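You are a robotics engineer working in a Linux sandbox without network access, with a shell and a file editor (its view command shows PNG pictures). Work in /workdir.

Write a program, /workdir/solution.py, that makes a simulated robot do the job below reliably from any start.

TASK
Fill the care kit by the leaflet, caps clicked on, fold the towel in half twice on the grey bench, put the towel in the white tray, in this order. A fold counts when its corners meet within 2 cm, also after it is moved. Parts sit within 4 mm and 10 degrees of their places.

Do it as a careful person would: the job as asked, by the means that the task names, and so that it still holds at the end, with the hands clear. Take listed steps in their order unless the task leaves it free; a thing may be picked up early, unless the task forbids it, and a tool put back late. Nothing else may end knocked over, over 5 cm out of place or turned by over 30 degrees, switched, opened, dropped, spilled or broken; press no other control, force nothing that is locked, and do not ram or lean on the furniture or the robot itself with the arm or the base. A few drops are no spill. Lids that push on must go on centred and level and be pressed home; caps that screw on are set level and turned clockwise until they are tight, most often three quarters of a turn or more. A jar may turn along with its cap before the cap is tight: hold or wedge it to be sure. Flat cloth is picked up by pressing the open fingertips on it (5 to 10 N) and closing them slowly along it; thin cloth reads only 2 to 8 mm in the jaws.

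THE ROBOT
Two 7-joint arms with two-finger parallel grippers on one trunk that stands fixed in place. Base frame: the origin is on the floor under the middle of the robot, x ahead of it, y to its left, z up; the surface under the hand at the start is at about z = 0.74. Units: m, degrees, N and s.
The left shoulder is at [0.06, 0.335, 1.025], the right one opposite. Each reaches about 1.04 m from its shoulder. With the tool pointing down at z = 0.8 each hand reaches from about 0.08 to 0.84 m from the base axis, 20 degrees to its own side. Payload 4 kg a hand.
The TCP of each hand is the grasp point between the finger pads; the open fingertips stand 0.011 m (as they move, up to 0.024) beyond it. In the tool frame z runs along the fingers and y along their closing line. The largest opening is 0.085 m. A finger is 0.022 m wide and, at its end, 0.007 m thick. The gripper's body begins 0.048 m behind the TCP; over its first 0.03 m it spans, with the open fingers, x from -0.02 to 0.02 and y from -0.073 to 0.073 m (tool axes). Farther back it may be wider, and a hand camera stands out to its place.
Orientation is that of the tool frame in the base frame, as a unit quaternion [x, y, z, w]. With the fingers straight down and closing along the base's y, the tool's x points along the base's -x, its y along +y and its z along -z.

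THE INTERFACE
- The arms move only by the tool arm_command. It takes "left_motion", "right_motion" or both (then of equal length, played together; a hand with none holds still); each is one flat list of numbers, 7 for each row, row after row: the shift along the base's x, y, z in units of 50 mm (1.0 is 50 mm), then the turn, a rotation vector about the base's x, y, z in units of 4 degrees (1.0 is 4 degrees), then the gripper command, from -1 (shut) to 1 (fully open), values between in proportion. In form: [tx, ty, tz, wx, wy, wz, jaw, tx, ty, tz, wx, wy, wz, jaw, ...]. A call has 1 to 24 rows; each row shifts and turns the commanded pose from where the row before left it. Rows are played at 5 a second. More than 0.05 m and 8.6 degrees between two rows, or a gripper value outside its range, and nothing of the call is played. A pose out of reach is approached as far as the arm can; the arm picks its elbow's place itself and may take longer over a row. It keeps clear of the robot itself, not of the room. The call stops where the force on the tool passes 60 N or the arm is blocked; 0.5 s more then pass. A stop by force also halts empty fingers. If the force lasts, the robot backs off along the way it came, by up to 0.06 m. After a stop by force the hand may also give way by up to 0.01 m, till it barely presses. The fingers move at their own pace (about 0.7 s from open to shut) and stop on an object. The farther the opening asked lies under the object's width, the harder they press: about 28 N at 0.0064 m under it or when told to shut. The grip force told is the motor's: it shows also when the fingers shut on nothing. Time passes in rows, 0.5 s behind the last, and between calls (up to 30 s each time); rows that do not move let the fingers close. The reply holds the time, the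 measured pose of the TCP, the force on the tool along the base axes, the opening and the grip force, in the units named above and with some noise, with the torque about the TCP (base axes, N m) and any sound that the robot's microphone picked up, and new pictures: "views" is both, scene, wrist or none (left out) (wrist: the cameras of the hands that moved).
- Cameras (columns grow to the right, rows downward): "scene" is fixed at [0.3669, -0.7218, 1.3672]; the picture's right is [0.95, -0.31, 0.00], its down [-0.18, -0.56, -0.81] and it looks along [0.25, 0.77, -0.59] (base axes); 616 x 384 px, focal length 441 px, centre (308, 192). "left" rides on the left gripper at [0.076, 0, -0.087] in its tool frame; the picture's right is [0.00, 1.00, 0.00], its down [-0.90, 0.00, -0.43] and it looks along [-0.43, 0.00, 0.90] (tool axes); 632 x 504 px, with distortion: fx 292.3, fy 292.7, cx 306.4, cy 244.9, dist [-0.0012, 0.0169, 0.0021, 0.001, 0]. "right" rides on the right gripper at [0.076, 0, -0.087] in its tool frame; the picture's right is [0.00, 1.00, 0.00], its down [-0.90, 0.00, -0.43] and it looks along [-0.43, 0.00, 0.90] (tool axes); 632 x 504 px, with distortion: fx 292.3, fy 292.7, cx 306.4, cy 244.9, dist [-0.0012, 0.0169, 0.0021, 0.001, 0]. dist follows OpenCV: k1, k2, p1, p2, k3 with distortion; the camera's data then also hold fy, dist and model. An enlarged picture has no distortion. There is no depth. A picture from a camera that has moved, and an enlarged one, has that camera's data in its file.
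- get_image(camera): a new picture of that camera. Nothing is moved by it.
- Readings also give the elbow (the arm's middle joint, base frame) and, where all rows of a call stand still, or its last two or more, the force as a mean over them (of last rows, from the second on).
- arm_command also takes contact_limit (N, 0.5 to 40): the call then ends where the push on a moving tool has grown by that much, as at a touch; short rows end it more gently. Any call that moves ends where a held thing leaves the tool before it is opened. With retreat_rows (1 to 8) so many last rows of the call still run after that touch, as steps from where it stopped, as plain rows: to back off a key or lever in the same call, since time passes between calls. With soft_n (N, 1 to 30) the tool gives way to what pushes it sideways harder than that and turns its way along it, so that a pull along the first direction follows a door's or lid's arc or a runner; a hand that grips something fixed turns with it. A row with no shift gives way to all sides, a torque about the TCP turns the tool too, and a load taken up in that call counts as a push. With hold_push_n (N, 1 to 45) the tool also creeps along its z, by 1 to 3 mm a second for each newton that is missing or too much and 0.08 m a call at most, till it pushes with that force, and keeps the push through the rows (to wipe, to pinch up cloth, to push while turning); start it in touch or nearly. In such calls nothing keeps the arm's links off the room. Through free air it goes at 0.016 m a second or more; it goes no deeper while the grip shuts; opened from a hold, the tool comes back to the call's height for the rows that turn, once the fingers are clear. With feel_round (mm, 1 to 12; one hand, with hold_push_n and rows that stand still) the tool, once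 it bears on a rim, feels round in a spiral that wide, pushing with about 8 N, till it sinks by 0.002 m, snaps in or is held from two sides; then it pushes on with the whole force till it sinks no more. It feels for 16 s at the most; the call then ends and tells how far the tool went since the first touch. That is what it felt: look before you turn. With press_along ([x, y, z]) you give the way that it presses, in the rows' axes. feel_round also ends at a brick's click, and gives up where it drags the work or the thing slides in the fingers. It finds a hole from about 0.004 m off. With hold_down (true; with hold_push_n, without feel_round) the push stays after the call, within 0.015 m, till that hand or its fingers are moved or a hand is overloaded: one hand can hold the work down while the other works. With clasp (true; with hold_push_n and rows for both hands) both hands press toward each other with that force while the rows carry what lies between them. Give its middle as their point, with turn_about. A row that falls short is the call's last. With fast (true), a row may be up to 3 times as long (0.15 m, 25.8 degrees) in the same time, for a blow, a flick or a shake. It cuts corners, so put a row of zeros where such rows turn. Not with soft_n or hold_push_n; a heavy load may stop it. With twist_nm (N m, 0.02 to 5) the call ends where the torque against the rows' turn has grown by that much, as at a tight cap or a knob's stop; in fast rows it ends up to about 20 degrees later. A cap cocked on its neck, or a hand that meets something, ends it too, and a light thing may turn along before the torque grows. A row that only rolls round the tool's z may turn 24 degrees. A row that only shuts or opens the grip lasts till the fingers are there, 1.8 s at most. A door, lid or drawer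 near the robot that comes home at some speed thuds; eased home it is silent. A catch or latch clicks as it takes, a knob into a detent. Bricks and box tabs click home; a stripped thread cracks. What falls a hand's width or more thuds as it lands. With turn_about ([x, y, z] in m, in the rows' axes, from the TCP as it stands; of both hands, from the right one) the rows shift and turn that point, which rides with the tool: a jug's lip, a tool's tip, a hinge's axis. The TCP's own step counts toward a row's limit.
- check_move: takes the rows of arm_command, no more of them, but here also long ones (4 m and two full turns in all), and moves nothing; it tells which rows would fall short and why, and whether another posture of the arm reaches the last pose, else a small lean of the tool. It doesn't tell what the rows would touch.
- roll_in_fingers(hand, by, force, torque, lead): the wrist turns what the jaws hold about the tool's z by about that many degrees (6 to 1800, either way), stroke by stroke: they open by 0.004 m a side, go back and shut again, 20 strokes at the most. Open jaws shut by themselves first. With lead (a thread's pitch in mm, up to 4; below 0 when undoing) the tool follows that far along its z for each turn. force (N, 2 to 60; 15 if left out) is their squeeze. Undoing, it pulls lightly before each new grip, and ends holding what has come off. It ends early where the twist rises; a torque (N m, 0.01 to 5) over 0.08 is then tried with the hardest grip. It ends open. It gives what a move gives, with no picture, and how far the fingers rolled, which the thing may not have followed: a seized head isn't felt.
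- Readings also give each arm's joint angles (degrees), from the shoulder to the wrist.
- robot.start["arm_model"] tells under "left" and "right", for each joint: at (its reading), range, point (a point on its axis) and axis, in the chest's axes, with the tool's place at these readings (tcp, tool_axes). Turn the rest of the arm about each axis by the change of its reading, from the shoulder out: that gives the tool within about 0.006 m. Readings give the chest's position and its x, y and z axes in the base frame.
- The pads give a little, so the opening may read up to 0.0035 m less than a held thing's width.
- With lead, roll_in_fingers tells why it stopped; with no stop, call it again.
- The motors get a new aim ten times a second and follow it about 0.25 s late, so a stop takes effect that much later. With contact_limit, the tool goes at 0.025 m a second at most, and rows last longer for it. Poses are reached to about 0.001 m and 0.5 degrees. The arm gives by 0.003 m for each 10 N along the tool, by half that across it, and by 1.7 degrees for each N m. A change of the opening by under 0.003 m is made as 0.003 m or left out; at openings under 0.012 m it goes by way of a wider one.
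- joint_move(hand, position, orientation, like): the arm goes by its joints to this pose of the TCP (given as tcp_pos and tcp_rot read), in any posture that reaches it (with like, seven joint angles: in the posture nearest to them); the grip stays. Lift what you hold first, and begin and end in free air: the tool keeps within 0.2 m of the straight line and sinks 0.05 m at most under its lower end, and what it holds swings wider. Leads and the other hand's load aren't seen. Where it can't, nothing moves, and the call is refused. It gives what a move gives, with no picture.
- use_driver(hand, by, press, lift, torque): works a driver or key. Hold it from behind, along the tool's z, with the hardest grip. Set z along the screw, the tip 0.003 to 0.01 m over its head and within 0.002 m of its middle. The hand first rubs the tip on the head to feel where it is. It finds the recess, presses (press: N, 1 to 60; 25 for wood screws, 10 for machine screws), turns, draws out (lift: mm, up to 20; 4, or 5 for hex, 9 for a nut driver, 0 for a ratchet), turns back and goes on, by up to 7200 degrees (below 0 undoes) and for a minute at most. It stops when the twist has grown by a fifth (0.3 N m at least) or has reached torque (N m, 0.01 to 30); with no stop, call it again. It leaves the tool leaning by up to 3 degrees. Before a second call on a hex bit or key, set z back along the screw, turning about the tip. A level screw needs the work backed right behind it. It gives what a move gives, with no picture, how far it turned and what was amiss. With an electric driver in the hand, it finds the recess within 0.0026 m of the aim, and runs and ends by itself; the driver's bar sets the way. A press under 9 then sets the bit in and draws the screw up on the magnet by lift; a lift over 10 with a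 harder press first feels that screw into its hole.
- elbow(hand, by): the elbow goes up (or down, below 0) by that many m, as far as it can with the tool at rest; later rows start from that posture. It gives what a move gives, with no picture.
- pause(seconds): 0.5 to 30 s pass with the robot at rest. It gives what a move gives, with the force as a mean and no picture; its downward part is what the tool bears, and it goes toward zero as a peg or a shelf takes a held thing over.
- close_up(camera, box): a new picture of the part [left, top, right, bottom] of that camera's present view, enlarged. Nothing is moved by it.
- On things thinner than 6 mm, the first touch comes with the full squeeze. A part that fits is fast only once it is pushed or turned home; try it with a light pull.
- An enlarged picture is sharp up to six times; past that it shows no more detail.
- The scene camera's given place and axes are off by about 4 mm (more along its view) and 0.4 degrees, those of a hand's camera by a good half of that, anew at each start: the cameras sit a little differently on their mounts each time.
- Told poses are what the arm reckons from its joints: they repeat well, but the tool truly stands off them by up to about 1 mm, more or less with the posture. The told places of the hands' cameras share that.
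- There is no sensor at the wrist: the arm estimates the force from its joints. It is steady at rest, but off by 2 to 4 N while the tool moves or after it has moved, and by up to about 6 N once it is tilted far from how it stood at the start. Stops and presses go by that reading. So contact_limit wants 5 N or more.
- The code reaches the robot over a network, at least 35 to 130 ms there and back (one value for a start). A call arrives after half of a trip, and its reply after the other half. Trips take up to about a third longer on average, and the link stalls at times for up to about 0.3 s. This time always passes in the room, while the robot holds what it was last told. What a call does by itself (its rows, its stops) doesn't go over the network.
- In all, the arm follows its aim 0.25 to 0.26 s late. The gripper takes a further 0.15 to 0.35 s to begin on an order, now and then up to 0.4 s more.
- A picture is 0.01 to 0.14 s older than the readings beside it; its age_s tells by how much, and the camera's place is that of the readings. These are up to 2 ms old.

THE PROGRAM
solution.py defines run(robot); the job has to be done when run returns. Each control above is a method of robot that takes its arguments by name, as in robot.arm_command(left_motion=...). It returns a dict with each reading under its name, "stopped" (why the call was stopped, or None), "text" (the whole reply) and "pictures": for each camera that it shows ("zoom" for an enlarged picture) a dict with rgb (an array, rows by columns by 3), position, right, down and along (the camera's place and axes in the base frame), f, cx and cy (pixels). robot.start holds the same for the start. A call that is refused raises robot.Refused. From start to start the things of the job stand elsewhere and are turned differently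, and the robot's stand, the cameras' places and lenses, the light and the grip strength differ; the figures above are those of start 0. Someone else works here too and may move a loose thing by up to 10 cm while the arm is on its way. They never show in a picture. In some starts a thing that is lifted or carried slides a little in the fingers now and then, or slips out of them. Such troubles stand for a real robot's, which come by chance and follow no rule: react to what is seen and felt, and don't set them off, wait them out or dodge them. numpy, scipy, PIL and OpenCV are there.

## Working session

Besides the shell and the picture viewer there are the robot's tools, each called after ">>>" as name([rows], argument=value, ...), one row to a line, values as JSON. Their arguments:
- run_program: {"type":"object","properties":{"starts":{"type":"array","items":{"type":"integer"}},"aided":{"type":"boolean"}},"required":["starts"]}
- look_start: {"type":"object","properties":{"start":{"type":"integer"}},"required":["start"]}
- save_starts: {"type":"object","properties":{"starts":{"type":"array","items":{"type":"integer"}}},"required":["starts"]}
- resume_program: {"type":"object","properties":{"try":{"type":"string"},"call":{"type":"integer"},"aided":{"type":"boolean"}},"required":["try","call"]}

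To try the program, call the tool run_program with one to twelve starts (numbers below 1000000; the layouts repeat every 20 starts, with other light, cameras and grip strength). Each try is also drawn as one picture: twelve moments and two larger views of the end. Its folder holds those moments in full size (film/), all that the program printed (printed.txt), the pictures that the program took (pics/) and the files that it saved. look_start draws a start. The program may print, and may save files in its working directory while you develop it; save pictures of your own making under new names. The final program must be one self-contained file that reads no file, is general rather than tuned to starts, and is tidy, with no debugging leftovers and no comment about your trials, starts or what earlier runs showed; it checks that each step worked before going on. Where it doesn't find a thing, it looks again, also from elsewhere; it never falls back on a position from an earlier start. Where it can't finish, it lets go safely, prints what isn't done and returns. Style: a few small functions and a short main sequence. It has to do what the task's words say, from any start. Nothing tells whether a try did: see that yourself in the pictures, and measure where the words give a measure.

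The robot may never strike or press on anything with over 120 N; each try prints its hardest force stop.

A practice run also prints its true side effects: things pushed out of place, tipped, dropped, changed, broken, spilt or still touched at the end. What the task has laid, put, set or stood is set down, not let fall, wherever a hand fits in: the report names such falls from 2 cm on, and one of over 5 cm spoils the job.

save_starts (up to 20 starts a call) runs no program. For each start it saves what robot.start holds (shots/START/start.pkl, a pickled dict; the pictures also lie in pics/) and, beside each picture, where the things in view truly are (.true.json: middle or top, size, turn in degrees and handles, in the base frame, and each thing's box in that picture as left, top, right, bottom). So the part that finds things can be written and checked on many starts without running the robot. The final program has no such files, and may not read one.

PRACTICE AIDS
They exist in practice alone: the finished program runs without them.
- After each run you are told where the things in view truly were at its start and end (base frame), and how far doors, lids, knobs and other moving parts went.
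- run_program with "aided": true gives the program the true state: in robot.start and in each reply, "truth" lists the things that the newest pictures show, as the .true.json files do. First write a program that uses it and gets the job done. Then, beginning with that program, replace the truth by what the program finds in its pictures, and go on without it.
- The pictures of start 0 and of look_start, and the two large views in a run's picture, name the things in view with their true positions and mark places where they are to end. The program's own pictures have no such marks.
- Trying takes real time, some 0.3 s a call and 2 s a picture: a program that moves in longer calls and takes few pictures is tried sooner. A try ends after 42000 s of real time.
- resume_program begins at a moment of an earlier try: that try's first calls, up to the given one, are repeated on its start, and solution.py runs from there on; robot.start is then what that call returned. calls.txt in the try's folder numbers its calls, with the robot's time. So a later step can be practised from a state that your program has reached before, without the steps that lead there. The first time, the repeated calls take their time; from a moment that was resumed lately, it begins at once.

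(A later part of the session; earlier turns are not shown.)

View /workdir/viz/a.png

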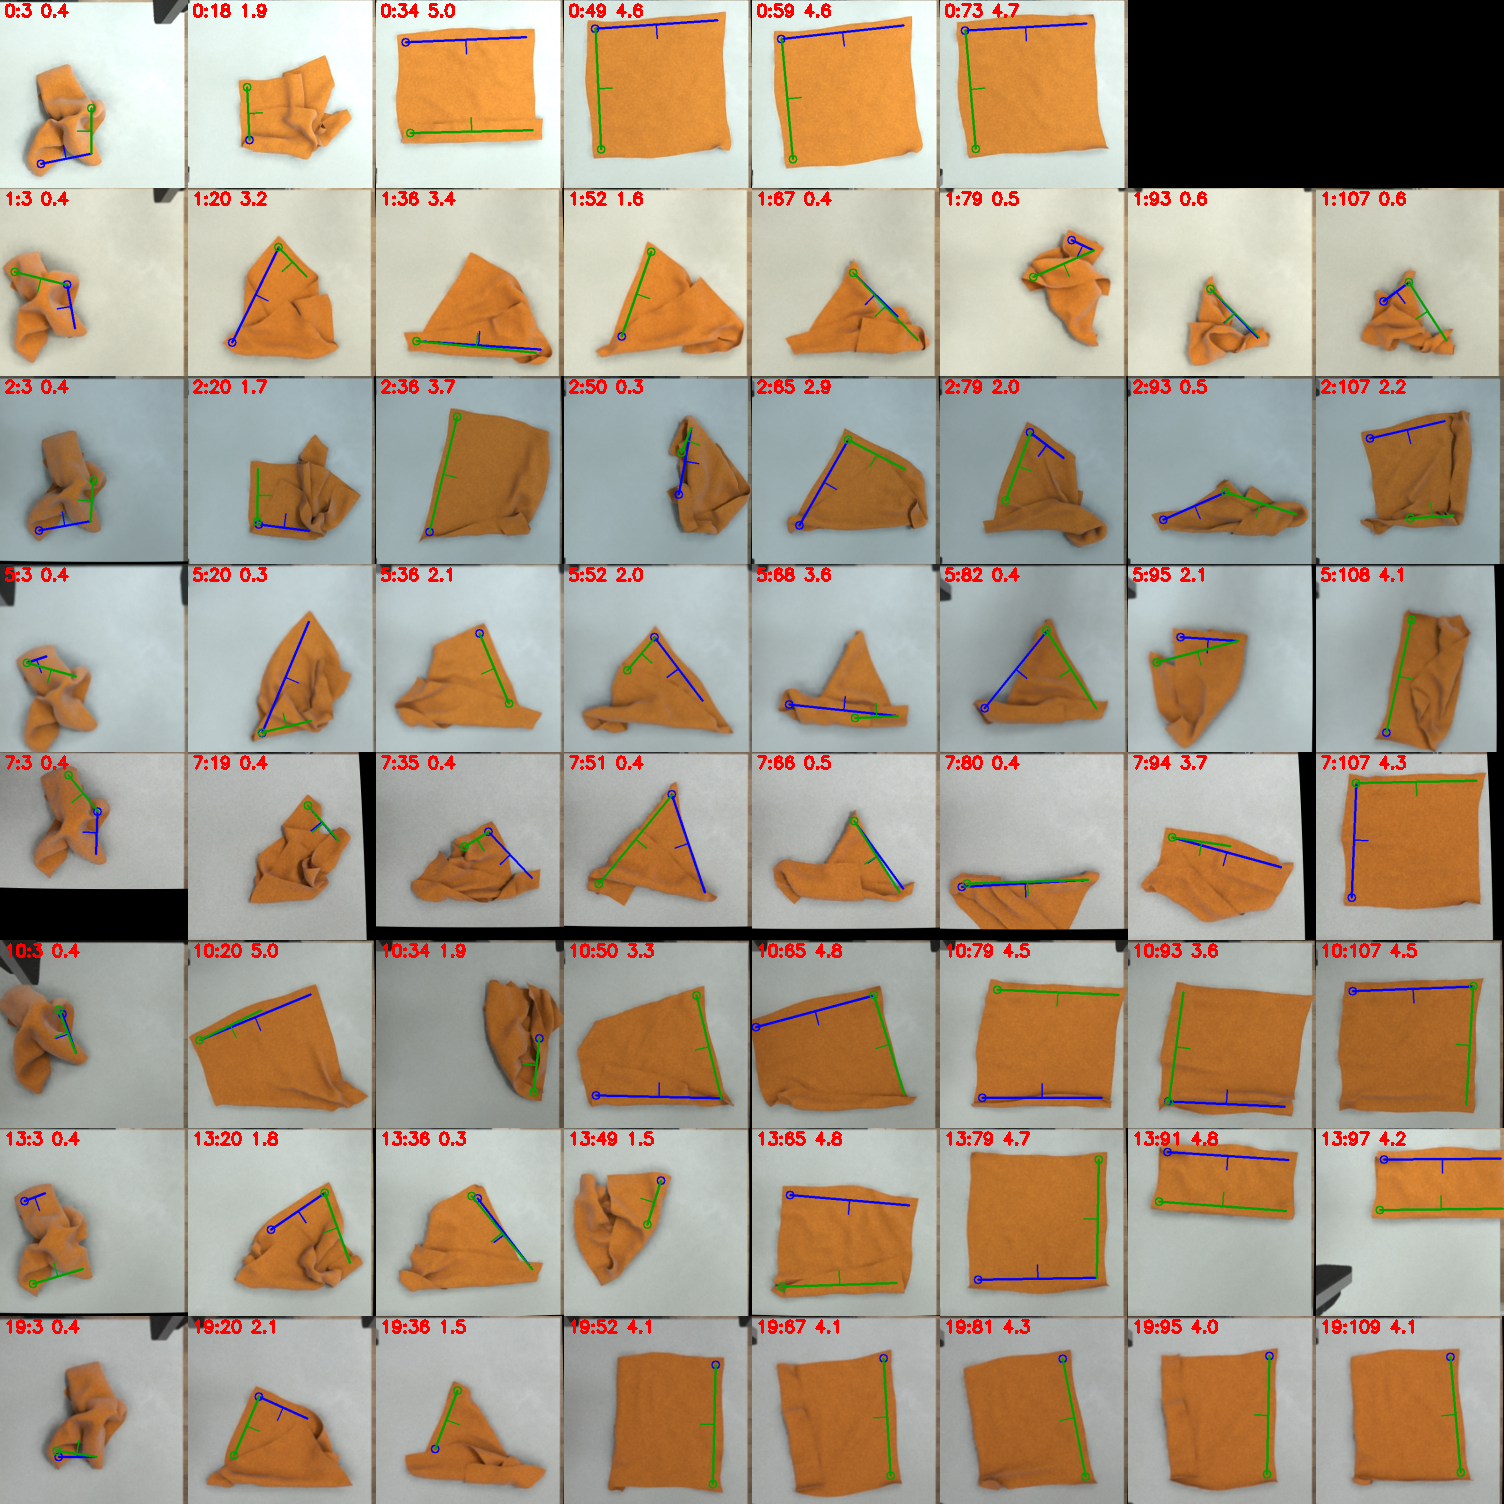

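```bash
cd /workdir && cat src/a_base.py
```

```text
"""Fill the care kit, fold the towel twice and lay it in the tray."""
import cv2
import numpy as np
from scipy import ndimage
from scipy.optimize import least_squares
from scipy.spatial.transform import Rotation

HANDS = ("left", "right")
SIDE = {"left": 1.0, "right": -1.0}
SHOULDER = {"left": np.array([0.06, 0.335, 1.025]), "right": np.array([0.06, -0.335, 1.025])}
WRIST_TO_TCP = 0.31
ARM_FOLDED, ARM_REACH = 0.262, 0.715
OPEN = 0.085
CAMERA_IN_TOOL = np.array([0.076, 0.0, -0.087])
CAMERA_PITCH = 25.5
UP = np.array([0.0, 0.0, 1.0])
FINGERS_DOWN = Rotation.from_quat([0.0, 1.0, 0.0, 0.0])


class Failed(Exception):
    """A step of the job cannot be finished."""


# ---------------------------------------------------------------- geometry

def unit(v):
    return np.asarray(v, float) / max(np.linalg.norm(v), 1e-9)


def heading(degrees):
    return np.array([np.cos(np.radians(degrees)), np.sin(np.radians(degrees))])


def bearing(v):
    return float(np.degrees(np.arctan2(v[1], v[0])))


def wrap(degrees):
    return (degrees + 180.0) % 360.0 - 180.0


def across(v):
    return np.array([-v[1], v[0]])


def at_height(xy, z):
    xy = np.asarray(xy, float)[..., :2]
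    return np.concatenate([xy, np.broadcast_to(z, xy.shape[:-1])[..., None]], axis=-1)


# ---------------------------------------------------------------- motion
# A pose is [x, y, z, yaw, lean x, lean y, opening]. The yaw is not wrapped, so that it also
# says which way round the wrist turns; at 180 the camera is on the far side of the hand.
# The lean is the horizontal direction, in degrees, that the fingers point to.

def pose(position, yaw, lean=(0.0, 0.0), opening=OPEN):
    return np.array([*position, yaw, *lean, opening], float)


def changed(p, shift=(0.0, 0.0, 0.0), z=None, opening=None):
    p = p.copy()
    p[:3] += shift
    p[2] = p[2] if z is None else z
    p[6] = p[6] if opening is None else opening
    return p


def rotation(p):
    lean = Rotation.from_rotvec([p[5], -p[4], 0.0], degrees=True)
    return lean * Rotation.from_euler("z", p[3], degrees=True) * FINGERS_DOWN


def finger_length(opening):
    """How far the fingertips stand beyond the TCP; the linkage pushes them out as it shuts."""
    return np.sqrt(0.0575 ** 2 - (opening / 2 - 0.0055) ** 2) - 0.033


def easy_yaw(hand, xy):
    """The yaw at which the last joint is in the middle of its range."""
    return 180.0 + bearing(np.asarray(xy)[:2] - SHOULDER[hand][:2])


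def stretch(hand, p, shifts=0.0):
    """Distance from the shoulder to the wrist, also with the pose shifted."""
    return np.linalg.norm(p[:3] + shifts - WRIST_TO_TCP * rotation(p).apply(UP) - SHOULDER[hand], axis=-1)


def within_reach(hand, p, outward=None):
    """The pose, with the fingers leant away from the shoulder or toward it as far as the arm needs."""
    p = p.copy()
    outward = unit(p[:2] - SHOULDER[hand][:2]) if outward is None else outward
    for _ in range(45):
        p[4:6] += outward * (int(stretch(hand, p) > ARM_REACH) - int(stretch(hand, p) < ARM_FOLDED))
    return p


def rows(start, path):
    """The rows of arm_command that lead from a pose through the poses of a path."""
    numbers = []
    for last, p in zip([start, *path], path):
        turn = (rotation(p) * rotation(last).inv()).as_rotvec(degrees=True)
        numbers += [*(p[:3] - last[:3]) / 0.05, *turn / 4, np.clip(2 * p[6] / OPEN - 1, -1, 1)]
    return [float(v) for v in numbers]


class Arms:
    """Keeps the commanded pose of both hands and turns poses into rows."""

    def __init__(self, robot):
        self.robot = robot
        self.reply = robot.start
        self.pose = {}
        for hand in HANDS:
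            yaw = easy_yaw(hand, self.position(hand)) - SIDE[hand] * self.reply[hand + "_joint angles"][6]
            self.pose[hand] = pose(self.position(hand), yaw, opening=min(self.width(hand), OPEN))
            self.sync(hand)

    def position(self, hand):
        return np.array(self.reply[hand + "_tcp_pos"])

    def force(self, hand):
        return np.array(self.reply[hand + "_force"])

    def width(self, hand):
        return self.reply[hand + "_gripper_width"]

    def sync(self, hand):
        """Take the measured pose as the commanded one."""
        old = self.pose[hand]
        turn = Rotation.from_quat(self.reply[hand + "_tcp_rot"])
        along = turn.apply(UP)
        lean = unit(along[:2]) * np.degrees(np.arccos(min(-along[2], 1.0)))
        rest = rotation(pose(UP, 0.0, lean)).inv() * turn
        yaw = -bearing(rest.apply([1.0, 0.0, 0.0]))
        self.pose[hand] = pose(self.position(hand), old[3] + wrap(yaw - old[3]), lean, old[6])

    def play(self, paths, **options):
        """Play one pose a row for each hand in paths. Returns why it stopped early, if it did."""
        count = len(next(iter(paths.values())))
        for first in range(0, count, 24):
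            motions = {hand + "_motion": rows(self.pose[hand], path[first:first + 24]) for hand, path in paths.items()}
            self.reply = self.robot.arm_command(**motions, **options)
            for hand, path in paths.items():
                self.pose[hand] = path[min(first + 24, count) - 1].copy()
            why = self.reply["stopped"] or ("fell short" if any(self.astray(hand) for hand in paths) else None)
            if why:
                for hand in paths:
                    self.sync(hand)
                return why
        return None

    def astray(self, hand):
        """Whether the hand is off its commanded pose without pressing on something."""
        turn = Rotation.from_quat(self.reply[hand + "_tcp_rot"]) * rotation(self.pose[hand]).inv()
        off = np.linalg.norm(self.position(hand) - self.pose[hand][:3]) > 0.008 or turn.magnitude() > np.radians(6)
        return off and np.linalg.norm(self.force(hand)) < 9

    def move(self, *goals, step=0.04, rest=0, **options):
        """Go straight through the goals, each a dict of poses by hand, then stand for rest rows."""
        paths = {hand: [self.pose[hand]] for hand in goals[0]}
        for goal in goals:
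            spans = [np.abs(goal[hand] - path[-1]) for hand, path in paths.items()]
            count = max(max(np.linalg.norm(s[:3]) / step, (s[3] + np.linalg.norm(s[4:6])) / 8.4) for s in spans)
            for hand, path in paths.items():
                path += list(np.linspace(path[-1], goal[hand], max(int(np.ceil(count - 1e-6)), 1) + 1)[1:])
        return self.play({hand: path[1:] + path[-1:] * rest for hand, path in paths.items()}, **options)

    def go(self, hand, *poses, **options):
        return self.move(*[{hand: p} for p in poses], **options)

    def reaches(self, *goals):
        """Whether the hands could go straight through the goals, eight at the most."""
        motions = {}
        for hand in goals[0]:
            nodes = [self.pose[hand]] + [goal[hand] for goal in goals]
            motions[hand + "_motion"] = rows(nodes[0], [p for a, b in zip(nodes, nodes[1:]) for p in np.linspace(a, b, 4)[1:]])
        try:
            return "short" not in self.robot.check_move(**motions)["text"]
        except self.robot.Refused:
            return False

    def untwist(self, hand, p):
        """Go to a pose by the joints, with the elbow out, if the arm has wound itself round its shoulder."""
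        joints = self.reply[hand + "_joint angles"]
        toward = -SIDE[hand] * bearing(self.pose[hand][:2] - SHOULDER[hand][:2])
        if joints[1] > 0 and abs(joints[0] - toward + 10) < 50:
            return
        like = [-SIDE[hand] * bearing(p[:2] - SHOULDER[hand][:2]) - 25, 25, -35, 85, 15, 75, SIDE[hand] * (easy_yaw(hand, p) - p[3])]
        try:
            self.reply = self.robot.joint_move(hand=hand, position=p[:3].tolist(), orientation=rotation(p).as_quat().tolist(),
                                               like=[float(np.clip(j, -170, 170)) for j in like])
        except self.robot.Refused:
            return
        self.pose[hand] = changed(p, opening=self.pose[hand][6])
        self.sync(hand)

    def picture(self, hand, box=None):
        if box is None:
            return self.robot.get_image(camera=hand)["pictures"][hand]
        return self.robot.close_up(camera=hand, box=[int(v) for v in box])["pictures"]["zoom"]


# ---------------------------------------------------------------- pictures

def project(picture, points):
    """Pixels of points in the base frame."""
    d = np.asarray(points, float) - picture["position"]
    depth = np.maximum(d @ picture["along"], 1e-3)
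    x, y = d @ picture["right"] / depth, d @ picture["down"] / depth
    if "dist" in picture:
        k1, k2, p1, p2, k3 = picture["dist"]
        r2 = np.minimum(x * x + y * y, 4.0)
        gain = 1 + r2 * (k1 + r2 * (k2 + r2 * k3))
        x, y = (x * gain + 2 * p1 * x * y + p2 * (r2 + 2 * x * x),
                y * gain + p1 * (r2 + 2 * y * y) + 2 * p2 * x * y)
    return np.stack([picture["cx"] + picture["f"] * x, picture["cy"] + picture.get("fy", picture["f"]) * y], axis=-1)


def sample(image, pixels, outside=0.0):
    """Values of an image at pixels (rows by columns by 2) that count from the picture's corner."""
    pixels = (pixels - 0.5).astype(np.float32)
    return cv2.remap(image, pixels[..., 0], pixels[..., 1], cv2.INTER_LINEAR,
                     borderMode=cv2.BORDER_CONSTANT, borderValue=[outside] * 4)


class Plan:
    """A square grid on a level plane; the first index runs along x, the second along y."""

    def __init__(self, centre, half, cell, z):
        self.cell, self.z = cell, z
        self.size = 2 * int(round(half / cell)) + 1
        self.origin = np.asarray(centre, float)[:2] - cell * (self.size // 2)
        self.points = at_height(self.place(np.moveaxis(np.indices((self.size, self.size)), 0, -1)), z)

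    def place(self, index):
        return self.origin + self.cell * np.asarray(index)

    def index(self, xy):
        return (np.asarray(xy)[..., :2] - self.origin) / self.cell

    def draw(self, picture, image, outside=0.0):
        return sample(image, project(picture, self.points), outside)


def bench_colour(picture):
    """The colour of the commonest plain, nearly grey surface in a picture."""
    rgb = cv2.GaussianBlur(picture["rgb"].astype(np.float32), (0, 0), 2)[::4, ::4].reshape(-1, 3) + 4
    tint = np.log(rgb[:, [0, 2]] / rgb[:, [1]])
    grey = (np.abs(tint).max(axis=1) < 0.28) & (rgb[:, 1] > 0.5 * np.percentile(rgb[:, 1], 90))
    if grey.sum() < 50:
        return np.full(3, 160.0)
    votes, *edges = np.histogram2d(*tint[grey].T, bins=56, range=[[-0.28, 0.28]] * 2)
    peak = np.unravel_index(ndimage.gaussian_filter(votes, 1.0).argmax(), votes.shape)
    mode = np.array([edge[k] + 0.005 for edge, k in zip(edges, peak)])
    return np.median(rgb[grey & (np.abs(tint - mode).max(axis=1) < 0.04)], axis=0)


def balanced(picture, white=None, blur=0.8):
    """The picture's colours relative to the bench's."""
    rgb = cv2.GaussianBlur(picture["rgb"].astype(np.float32), (0, 0), blur) + 4
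    return (rgb / (bench_colour(picture) if white is None else white)).astype(np.float32)


def view_pose(hand, target, distance, yaw, lean=0.0, off_axis=0.0, opening=OPEN):
    """A pose whose camera has the target off_axis degrees above the middle of its picture.
    The fingers lean toward the camera's side by lean degrees."""
    p = pose(UP, yaw, -lean * heading(yaw), opening)
    angle = np.radians(CAMERA_PITCH - off_axis)
    p[:3] = target - rotation(p).apply(CAMERA_IN_TOOL + distance * np.array([-np.sin(angle), 0.0, np.cos(angle)]))
    return p
```

```bash
cd /workdir && cat src/c_towel.py
```

```text
# ---------------------------------------------------------------- the towel

TOWEL_SIDE = 0.297
PLY = 0.0012
INSET = 0.018
PRESS = 9.0
GAP = 0.003
BITE = 0.044
OVERHANG = 0.030
X, Y = np.eye(2)


class Spoilt(Exception):
    """The towel is not held or does not lie as it should."""


def towel_mask(picture):
    """The orange patches of a picture with their paler sheen, but without the wooden floor."""
    rgb = balanced(picture)
    warm = np.log(rgb[..., 0] / rgb[..., 2])
    core = cv2.erode((warm > 0.85).astype(np.uint8), np.ones((3, 3))) > 0
    mask = core.copy()
    for level in (0.7, 0.55, 0.42, 0.3):
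        labels, count = ndimage.label(warm > level)
        sizes = np.bincount(labels.ravel())
        share = np.bincount(labels[mask], minlength=count + 1) / np.maximum(sizes, 1)
        share[0] = 0.0
        mask |= share[labels] > (0.2 if level > 0.6 else 0.65)
    return mask.astype(np.float32)


def outline(plan, mask):
    """The outline of the largest patch, counter-clockwise, one point a millimetre, and its area."""
    contours, _ = cv2.findContours((mask > 0.5).astype(np.uint8), cv2.RETR_EXTERNAL, cv2.CHAIN_APPROX_NONE)
    if not contours:
        return None, 0.0
    points = plan.place(max(contours, key=cv2.contourArea)[:, 0, ::-1])
    area = 0.5 * np.sum(points[:, 0] * np.roll(points[:, 1], -1) - points[:, 1] * np.roll(points[:, 0], -1))
    points = ndimage.gaussian_filter1d(points[::1 if area > 0 else -1], 1.5, axis=0, mode="wrap")
    points = np.vstack([points, points[:1]])
    run = np.r_[0, np.cumsum(np.linalg.norm(np.diff(points, axis=0), axis=1))]
    even = np.arange(0, max(run[-1], 0.002), 0.001)
    return np.stack([np.interp(even, run, points[:, k]) for k in (0, 1)], axis=1), abs(area)


def line_through(points):
    """A point and the direction of the best line, and the points' scatter about it."""
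    middle = points.mean(axis=0)
    direction = np.linalg.svd(points - middle, full_matrices=False)[2][0]
    direction *= np.sign(direction @ (points[-1] - points[0])) or 1.0
    return middle, direction, np.std((points - middle) @ across(direction))


def crossing(p, u, q, v):
    return p + u * ((q - p) @ across(v)) / (u @ across(v))


class Tip:
    """A convex bend of the outline, with how much it looks like a corner of the towel."""

    def __init__(self, points, index):
        self.index = index
        before = line_through(stretch_of(points, index - 45, 40))
        after = line_through(stretch_of(points, index + 6, 40))
        self.angle = 180.0 - wrap(bearing(after[1]) - bearing(before[1]))
        self.inward = unit(across(before[1]) + across(after[1]))
        self.place = points[index]
        self.quality = 0.0
        if 50 < self.angle < 135:
            apex = crossing(*before[:2], *after[:2])
            gap = np.linalg.norm(apex - points[index])
            self.quality = np.exp(-0.5 * (((self.angle - 90) / 14) ** 2 + (max(gap - 0.003, 0) / 0.004) ** 2
                                          + (max(before[2], after[2]) / 0.0015) ** 2))
            if gap < 0.006:
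                self.place = apex


def tips(points):
    if points is None or len(points) < 100:
        return []
    ahead, behind = np.roll(points, -16, axis=0) - points, points - np.roll(points, 16, axis=0)
    turn = np.degrees(np.arctan2(behind[:, 0] * ahead[:, 1] - behind[:, 1] * ahead[:, 0], (ahead * behind).sum(axis=1)))
    peaks = (turn == ndimage.maximum_filter1d(turn, 31, mode="wrap")) & (turn > 28)
    return [Tip(points, int(i)) for i in np.flatnonzero(peaks)]


def stretch_of(points, first, count):
    """So many points of the outline from the first on, backward if the count is negative."""
    return points.take(range(first, first + count, np.sign(count)), axis=0, mode="wrap")


def bulge(points):
    """How far a stretch of the outline strays from its chord."""
    return np.abs((points - points[0]) @ across(unit(points[-1] - points[0]))).max()


def grips(points, found):
    """Pairs of tips to lift the towel by, each with its worth; from the first to the second the towel is on the left.
    A whole edge is best. A corner and a point of one of its edges bring a whole edge out. A heap is taken by its sharpest tips."""
    for a in found:
        for b in found:
            run, span = (b.index - a.index) % len(points), np.linalg.norm(b.place - a.place)
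            if 0.25 < span < 0.325 and run < 350 and bulge(stretch_of(points, a.index, run)) < 0.025 \
                    and max(abs(a.angle - 90), abs(b.angle - 90)) < 28 and max(a.quality, b.quality) > 0.3:
                yield 3 + a.quality + b.quality - abs(span - TOWEL_SIDE) / 0.04, a, b
            elif 0.08 < span and run < len(points) / 2:
                yield 1 - (a.angle + b.angle) / 360 - span, a, b
        for way in (1, -1) * int(a.quality > 0.35):
            arm = next((n for n in range(60, 260, 5) if bulge(stretch_of(points, a.index, way * n)) > 0.003 + 2e-5 * n), 260)
            if arm > 125:
                b = Tip(points, (a.index + way * min(arm - 25, 210)) % len(points))
                b.inward, b.quality = 0.707 * across(way * unit(b.place - a.place)), 0.0
                yield (1 + 0.5 * a.quality + arm / 500 + 0.3 * (b.place[1] > a.place[1]), *(a, b)[::way])


def quad(points):
    """The outline's outermost points toward its four corners: near left, near right, far left, far right."""
    turn = cv2.minAreaRect((points * 1000).astype(np.float32))[2]
    ahead = heading((turn + 45) % 90 - 45)
    return np.array([points[np.argmax(points @ (x * ahead + y * across(ahead)))] for x in (-1, 1) for y in (1, -1)])


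def touch_pose(xy, up, yaw, lean, opening):
    """The pose with the lowest edge of the fingertips up above the bench at xy."""
    p = pose(at_height(xy, BENCH_Z + up), yaw, lean, opening)
    return changed(p, 0.008 * np.sin(np.radians(np.linalg.norm(lean))) * UP - finger_length(opening) * rotation(p).apply(UP))


def tip_pose(tip, yaw, lean, opening=0.0):
    """The pose that has the point between the fingertips at tip."""
    p = pose(tip, yaw, lean, opening)
    return changed(p, -finger_length(opening) * rotation(p).apply(UP))


class Grip:
    """A tip for each hand. The towel lies to the right of the line from the right hand to the left one, if the way is 1."""

    def __init__(self, left, right, way):
        self.ends, self.way = {"left": left, "right": right}, way

    def line(self):
        """Centre, angle and span of the two pinches, and the direction into the towel."""
        left, right = [t.place + 1.414 * INSET * t.inward for t in self.ends.values()]
        inward = -self.way * across(unit(left - right))
        return (left + right) / 2 + inward * (BITE / 2 - GAP - INSET), 90 + wrap(bearing(left - right) - 90), np.linalg.norm(left - right), inward


class Hold:
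    """One or both hands on a line of the towel. The line's angle is the bearing from the right hand to the left."""

    def __init__(self, hands, centre, angle, span, end_centre, end_angle):
        self.hands, self.span = hands, span
        self.turn, self.room = {}, 0.155
        for hand in hands:
            ends = [(a, easy_yaw(hand, self.point(hand, c, a))) for c, a in ((centre, angle), (end_centre, end_angle))]
            twist = {turn: max(abs(a + turn - easy) for a, easy in ends) for turn in range(-360, 541, 180)}
            outward = [turn for turn in twist if (turn % 360 == 180) == (hand == "left") and twist[turn] < 140]
            self.turn[hand] = min(outward or twist, key=twist.get)
            self.room = self.room if outward else 0.22

    def point(self, hand, centre, angle):
        return centre + SIDE[hand] * self.span / 2 * heading(angle)

    def poses(self, centre, angle, up, opening=0.0, tilt=(0.0, 0.0)):
        """The hands lean apart as they need room, and as the arms' reach needs; open fingertips stay level."""
        apart = np.clip((self.room - self.span) * 160, 0, 18) * (len(self.hands) - 1)
        poses = {}
        for hand in self.hands:
            xy, yaw, axis = self.point(hand, centre, angle), angle + self.turn[hand], heading(angle)
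            away = unit(xy - SHOULDER[hand][:2])
            p = touch_pose(xy, up, yaw, tilt - SIDE[hand] * apart * axis, opening)
            p = within_reach(hand, p, axis * np.sign(axis @ away) if opening else away)
            poses[hand] = touch_pose(xy, up, yaw, p[4:6], opening)
        return poses


class Towel:
    def __init__(self, arms, front, left):
        self.arms, self.front, self.left = arms, front, left
        self.spot = np.array([np.clip(0.36, front + 0.035, front + 0.075) + TOWEL_SIDE / 2, left - 0.185])

    def note(self, tag):
        pass

    def look(self, centre, room=0.0):
        """Outline and area of the towel, seen from above with the left hand's camera."""
        arms = self.arms
        yaw = min((180, 270), key=lambda y: abs(y - arms.pose["left"][3]))
        goal = within_reach("left", view_pose("left", at_height(centre, BENCH_Z), 0.45, yaw, 9, 16.5))
        aside = pose([0.48, min(centre[1] - 0.38, -0.25) - room, BENCH_Z + 0.28], 205)
        arms.move({"left": goal, "right": aside}, step=0.05, rest=1, views="wrist")
        reply = arms.reply
        arms.untwist("right", aside)
        arms.untwist("left", goal)
        if arms.reply is not reply:
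            arms.move({"left": goal, "right": aside}, rest=1, views="wrist")
        picture = arms.reply["pictures"]["left"]
        plan = Plan(centre, 0.35, 0.001, BENCH_Z + 0.004)
        return outline(plan, plan.draw(picture, towel_mask(picture)))

    def outline_near(self, hand, place):
        """The outline round a place in that hand's newest picture."""
        picture = self.arms.reply["pictures"][hand]
        plan = Plan(place, 0.16, 0.001, BENCH_Z + 0.006)
        return outline(plan, plan.draw(picture, towel_mask(picture)))[0]

    def tip_near(self, hand, place, inward, reach):
        """The outermost tip near a place in that hand's newest picture, or None."""
        found = [t for t in tips(self.outline_near(hand, place)) if t.inward @ inward > 0.7 and np.linalg.norm(t.place - place) < reach]
        print("   corner", hand, [((t.place * 1000).round().tolist(), round(t.angle), round(float(t.quality), 2)) for t in found])
        return min(found, key=lambda t: t.place @ inward, default=None)

    def approach(self, hold, centre, angle, bite):
        """The way to just above a pinch."""
        poses = hold.poses(centre, angle, 0.1, bite)
        apart = {h: 0.03 * SIDE[h] * at_height(heading(angle), 0.0) * (len(poses) - 1) for h in poses}
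        return {h: within_reach(h, changed(p, 0.08 * UP + apart[h])) for h, p in poses.items()}, poses

    def sweep(self, poses, opening, shift):
        """Work the fingers slowly to an opening while their tips keep their height and the hands shift."""
        paths = {}
        for h, p in poses.items():
            steps = int(abs(opening - p[6]) / 0.007) + 1
            shares = np.clip(np.arange(-1, steps + 2) / steps, 0, 1)
            gaps = p[6] + shares * (opening - p[6])
            sway = 0.0006 * rotation(p).apply([1.0, 0.0, 0.0])
            paths[h] = [changed(p, at_height(shift * shares[k], finger_length(gaps[k]) - finger_length(p[6])) + sway * (k % 2), opening=gaps[k + 1])
                        for k in range(steps + 2)]
        if self.arms.play(paths):
            self.arms.move({h: path[-1] for h, path in paths.items()}, rest=2)

    def pinch(self, hold, centre, angle, inward, bite=BITE, layers=1):
        """Press the open fingertips down at centre and shut them. The finger on the inward side,
        which stands on the cloth, keeps its place; the other one sweeps the edge toward it."""
        arms = self.arms
        thickness = layers * PLY * np.linalg.norm(inward)
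        poses = hold.poses(centre, angle, thickness / 2 - 0.001 - 0.0003 * PRESS, bite, inward * np.degrees(thickness / (bite + 0.007)))
        arms.move({h: changed(p, 0.04 * UP) for h, p in poses.items()}, rest=2)
        free = {h: arms.force(h)[2] for h in poses}
        arms.move({h: changed(p, 0.012 * UP) for h, p in poses.items()}, poses, step=0.02, rest=2)
        self.note("down")
        self.sweep({h: changed(p, np.clip((arms.force(h)[2] - free[h] - PRESS) * 0.0003, -0.003, 0.006) * UP) for h, p in poses.items()},
                   0.0, inward * bite / 2)
        self.note("shut")

    def glide(self, *goals, speed=0.02, rest=0, **options):
        """Move through the goals with a gentle start and stop, so that the towel does not swing."""
        hands = list(goals[0])
        nodes = np.array([[self.arms.pose[h] for h in hands]] + [[goal[h] for h in hands] for goal in goals])
        spans = np.abs(np.diff(nodes, axis=0))
        cost = np.maximum(np.linalg.norm(spans[..., :3], axis=-1) / speed,
                          (spans[..., 3] + np.linalg.norm(spans[..., 4:6], axis=-1)) / 8).max(axis=1)
        run = np.r_[0, np.cumsum(cost + 1e-6)]
        pace = np.r_[np.convolve(np.ones(int(np.ceil(run[-1]))), np.ones(4) / 4), np.zeros(rest)]
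        reached = np.cumsum(pace) / pace.sum() * run[-1]
        return self.arms.play({h: [np.array([np.interp(r, run, column) for column in nodes[:, k].T]) for r in reached]
                               for k, h in enumerate(hands)}, **options)

    def gripping(self, hands=HANDS):
        return min(self.arms.width(h) for h in hands) > 0.0008

    def carry(self, *goals, **options):
        """Glide with the towel in every hand that moves."""
        why = self.glide(*goals, **options)
        if why or not self.gripping(goals[0]):
            raise Spoilt(why or "the towel is not in the fingers")

    def let_go(self, hands, opening):
        arms = self.arms
        self.note("laid")
        arms.move({h: changed(arms.pose[h], opening=opening) for h in hands}, rest=1)
        arms.move({h: changed(arms.pose[h], 0.03 * UP) for h in hands},
                  {h: within_reach(h, changed(arms.pose[h], 0.09 * UP)) for h in hands}, step=0.025, rest=1, views="wrist")
        self.note("open")

    def put_down(self):
        """Lay whatever the hands still hold down on the bench, and go up."""
        arms = self.arms
        held = [h for h in HANDS if arms.pose[h][6] == 0.0]
        if held:
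            inward = max(self.front + 0.15 - min(arms.pose[h][0] for h in held), 0.0) * (arms.pose[held[0]][2] > BENCH_Z + 0.15)
            arms.move(*[{h: within_reach(h, changed(arms.pose[h], (inward, 0.0, 0.0), z=z)) for h in held}
                        for z in (None, BENCH_Z + 0.05)], step=0.025)
            self.let_go(held, 0.05)

    def over(self, hold, x, up):
        """The hands side by side at x, the right one over the right side of the spot."""
        y = self.spot[1] - 0.4 * max(0.26 - hold.span, 0.0)
        return hold.poses(np.array([x, y]), 90, up, tilt=X * np.clip((x - 0.26) * 200, -20, 0))

    def raised(self, hold, centre, angle):
        """The way up from a pinch to where the towel hangs free."""
        top = np.array([self.front + 0.08, self.spot[1]])
        return [hold.poses(centre + share * (top - centre), angle + share * (90 - angle), up)
                for share, up in ((0.3, 0.16), (0.65, 0.26))] + [self.over(hold, top[0], 0.30)]

    def choose_grip(self, points, skip):
        """The best pair of tips that the hands can take and lay out, after skipping so many."""
        found = [t for t in tips(points) if t.place[0] > self.front + 0.003 and t.place[1] < self.left - 0.003]
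        print([((t.place * 1000).round().tolist(), round(t.angle), round(float(t.quality), 2)) for t in found if t.angle < 125])
        options = []
        for worth, a, b in grips(points, found):
            for grip in (Grip(a, b, 1.0), Grip(b, a, -1.0)):
                turn = abs(grip.line()[1] - 90)
                options += [(worth - 0.2 * turn / 90 + 0.1 * grip.way, grip)] * int(turn < 115)
        usable = []
        for worth, grip in sorted(options, key=lambda option: -option[0])[:12]:
            centre, angle, span, _ = grip.line()
            hold = Hold(HANDS, centre, angle, span, self.spot, 90)
            ok = self.arms.reaches(*self.approach(hold, centre, angle, BITE), hold.poses(centre, angle, 0.0, BITE), *self.raised(hold, centre, angle))
            print("option", round(worth, 2), (centre * 1000).round().tolist(), round(angle), round(span, 3), hold.turn, ok)
            usable += [(worth, grip, hold)] * ok
            if len(usable) > skip:
                break
        if not usable:
            raise Failed("the towel shows no edge that the hands can take")
        return usable[-1]

    def lay_out(self, grip, hold):
        """Lift the towel by two tips, pull it taut between them, and draw it onto the bench over the front edge."""
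        arms = self.arms
        arms.move(*self.approach(hold, *grip.line()[:2], BITE), step=0.05, rest=2, views="wrist")
        grip.ends = {h: t.quality > 0.1 and self.tip_near(h, t.place, t.inward, 0.015) or t for h, t in grip.ends.items()}
        centre, angle, hold.span, inward = grip.line()
        self.pinch(hold, centre, angle, inward)
        hold.span -= 0.008
        self.carry(hold.poses(centre + inward * BITE / 2, angle, 0.04), speed=0.02)
        self.carry(*self.raised(hold, centre, angle), speed=0.04)
        self.note("lifted")
        hold.span += 0.12
        arms.move(self.over(hold, self.front + 0.08, 0.30), step=0.005, contact_limit=5)
        left, right = [p[:3] + finger_length(0.0) * rotation(p).apply(UP) for p in arms.pose.values()]
        hold.span = np.linalg.norm(left - right) - 0.005
        print("span", round(hold.span, 3))
        self.carry(self.over(hold, self.front + 0.06, 0.30))
        end = self.spot[0] + TOWEL_SIDE / 2 - BITE
        why = self.glide(*[self.over(hold, self.front + x, up) for x, up in ((-0.035, 0.28), (-0.035, 0.19), (0.12, 0.09))],
                         self.over(hold, end - 0.04, 0.04), self.over(hold, end, 0.005), rest=1)
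        if why or not self.gripping():
            raise Spoilt(why or "the towel is not in the fingers")

    def unpleat(self, backs=(0.012, 0.018, 0.006)):
        """Open the jaws, so that the pleats spring up against the far fingers, and grip the edge by its faces."""
        arms = self.arms
        hands = HANDS
        for back in backs:
            self.sweep({h: arms.pose[h] for h in hands}, 0.056, (back - 0.028) * X)
            self.note("sprung")
            self.sweep({h: arms.pose[h] for h in hands}, 0.0, (0.028 - back / 2) * X)
            self.note(f"regrip{back * 1000:.0f}")
            hands = [h for h in HANDS if arms.width(h) > 0.002]
            if not hands or not self.gripping():
                break
        return not hands and self.gripping()

    def first_fold(self, hold, power=1.4):
        """Lay the far edge, which the hands hold, onto the near one. Returns the near corners, or None if the towel is not open."""
        arms = self.arms
        far = {h: (p[:3] + finger_length(0.0) * rotation(p).apply(UP))[:2] for h, p in arms.pose.items()}
        near = {h: far[h] + (0.04 - TOWEL_SIDE) * X + SIDE[h] * INSET * Y for h in HANDS}

        def arc(turns):
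            goal = {h: near[h] + np.clip(TOWEL_SIDE - np.linalg.norm(far[h] - near[h]), 0.012, 0.05) * X - SIDE[h] * INSET * Y for h in HANDS}
            for turn in turns:
                ahead, rise = np.sign(heading(turn)) * np.abs(heading(turn)) ** (2 / power if turn > 90 else 1)
                left, right = [far[h] + (1 - ahead) / 2 * (goal[h] - far[h]) for h in HANDS]
                hold.span = min(np.linalg.norm(left - right), np.linalg.norm(far["left"] - far["right"]))
                yield hold.poses((left + right) / 2, bearing(left - right), 0.008 + 0.1 * rise)

        self.carry(*arc(range(15, 91, 15)), rest=1, views="wrist")
        self.note("arc")
        seen = {h: self.tip_near(h, near[h], unit(X - SIDE[h] * Y), 0.04) for h in HANDS}
        if None in seen.values():
            self.carry(*arc(range(75, -1, -15)))
            return None
        near = {h: tip.place for h, tip in seen.items()}
        print("tails", [round(1000 * (TOWEL_SIDE - np.linalg.norm(far[h] - near[h]))) for h in HANDS])
        self.carry(*arc(range(105, 181, 15)), rest=1, views="wrist")
        self.let_go(HANDS, 0.06)
        return near

    def spread_and_fold(self, centre, backs, power):
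        """Lay the towel out till it lies open, and fold it once. Returns the near corners."""
        best, stalled = 0.0, 0
        for _ in range(7):
            points, area = self.look(centre)
            self.note(f"look area {area:.4f}")
            centre, best, stalled = self.spot, max(best, area), 0 if area > best + 0.003 or area > 0.078 else stalled + 1
            worth, grip, hold = self.choose_grip(points, stalled // 2 % 2)
            try:
                self.lay_out(grip, hold)
                self.note("drawn")
                if worth > 3 and hold.span > 0.25 and self.unpleat(backs):
                    near = self.first_fold(hold, power)
                    if near:
                        return near
                self.let_go(HANDS, 0.06)
            except Spoilt as trouble:
                print("SPOILT", trouble)
                self.put_down()
        raise Failed("the towel could not be spread out")

    def slide(self, hand, source, target, yaw, turn, layers):
        """Push the folded towel along the bench with the open fingertips."""
        arms = self.arms
        start, end = [within_reach(hand, touch_pose(xy, layers * PLY - 0.002, y, (0.0, 0.0), OPEN)) for xy, y in ((source, yaw), (target, yaw + turn))]
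        arms.go(hand, changed(start, 0.1 * UP), changed(start, 0.035 * UP), step=0.05, rest=2)
        free = arms.force(hand)[2]
        arms.go(hand, changed(start, 0.012 * UP), start, step=0.02, rest=2)
        rise = np.clip((arms.force(hand)[2] - free - 6.0) * 0.0003, -0.003, 0.006) * UP
        self.glide({hand: changed(start, rise)}, {hand: changed(end, rise)}, speed=0.015)
        self.note("slid")
        arms.go(hand, changed(end, 0.02 * UP), changed(end, 0.08 * UP), step=0.03)

    def take_overhang(self, x):
        """Grip what hangs over the bench's left edge by its faces. Returns where the fingertips are."""
        edge, lean, opening = np.array([x, self.left]), -45 * Y, 0.062
        lower = np.array([0.0, 1.0, -1.0]) * opening / 2 * np.sqrt(0.5)

        def under(out, up):
            return tip_pose(at_height(edge + out * Y, BENCH_Z + up) - lower, 180, lean, opening)

        self.arms.go("left", under(0.08, 0.12), under(0.08, 0.05), under(0.06, -0.03), under(0.03, -0.03), step=0.04)
        self.arms.go("left", under(0.008, -0.03), under(0.007, 0.004), step=0.01)
        self.arms.go("left", tip_pose(at_height(edge - 0.002 * Y, BENCH_Z + 0.02), 180, lean), rest=4)
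        self.note("gripped")
        return edge

    def second_fold(self, inset=0.045, tilt=35, landing=0.024, up=0.018, power=2.0):
        """Push the left end over the bench's edge, grip it there and lay it onto the right end."""
        arms = self.arms
        corners = quad(self.look(self.spot - 0.075 * X)[0])
        self.note("FOLD1")
        turn = bearing(corners[0] - corners[1]) - 90
        source = corners[0] + 0.072 * heading(turn) - 0.055 * heading(turn + 90)
        target = np.array([source[0], self.left + OVERHANG - 0.055])
        self.slide("left", source, target, 270 + turn, -turn, 2)
        corners = quad(self.look(target - 0.08 * Y, 0.3)[0])
        self.note("overhang")
        print("quad", (corners * 1000).round().tolist())
        start = self.take_overhang(corners[0][0] + inset)
        turned = bearing(corners[3] - corners[1])
        goal = corners[1] + inset * heading(turned) + landing * heading(turned + 90)
        way = []
        for turn in range(15, 181, 15):
            ahead, rise = np.sign(heading(turn)) * np.abs(heading(turn)) ** (2 / power if turn > 90 else 1)
            tip = at_height(start + (goal - start) * (1 - ahead) / 2, BENCH_Z + up + (0.45 * np.linalg.norm(goal - start) - up) * rise)
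            way.append({"left": tip_pose(tip, 180 + turned * turn / 180, np.interp(turn, [45, 135], [-45, tilt]) * heading(90 + turned * turn / 180))})
        self.carry(*way, rest=1, views="wrist")
        self.note("over")
        p = changed(arms.pose["left"], opening=0.018)
        back = changed(p, -0.04 * rotation(p).apply(UP))
        arms.go("left", p)
        arms.go("left", back, changed(back, 0.06 * UP), step=0.015, rest=1, views="wrist")
        self.note("off")
        return corners[1]
```

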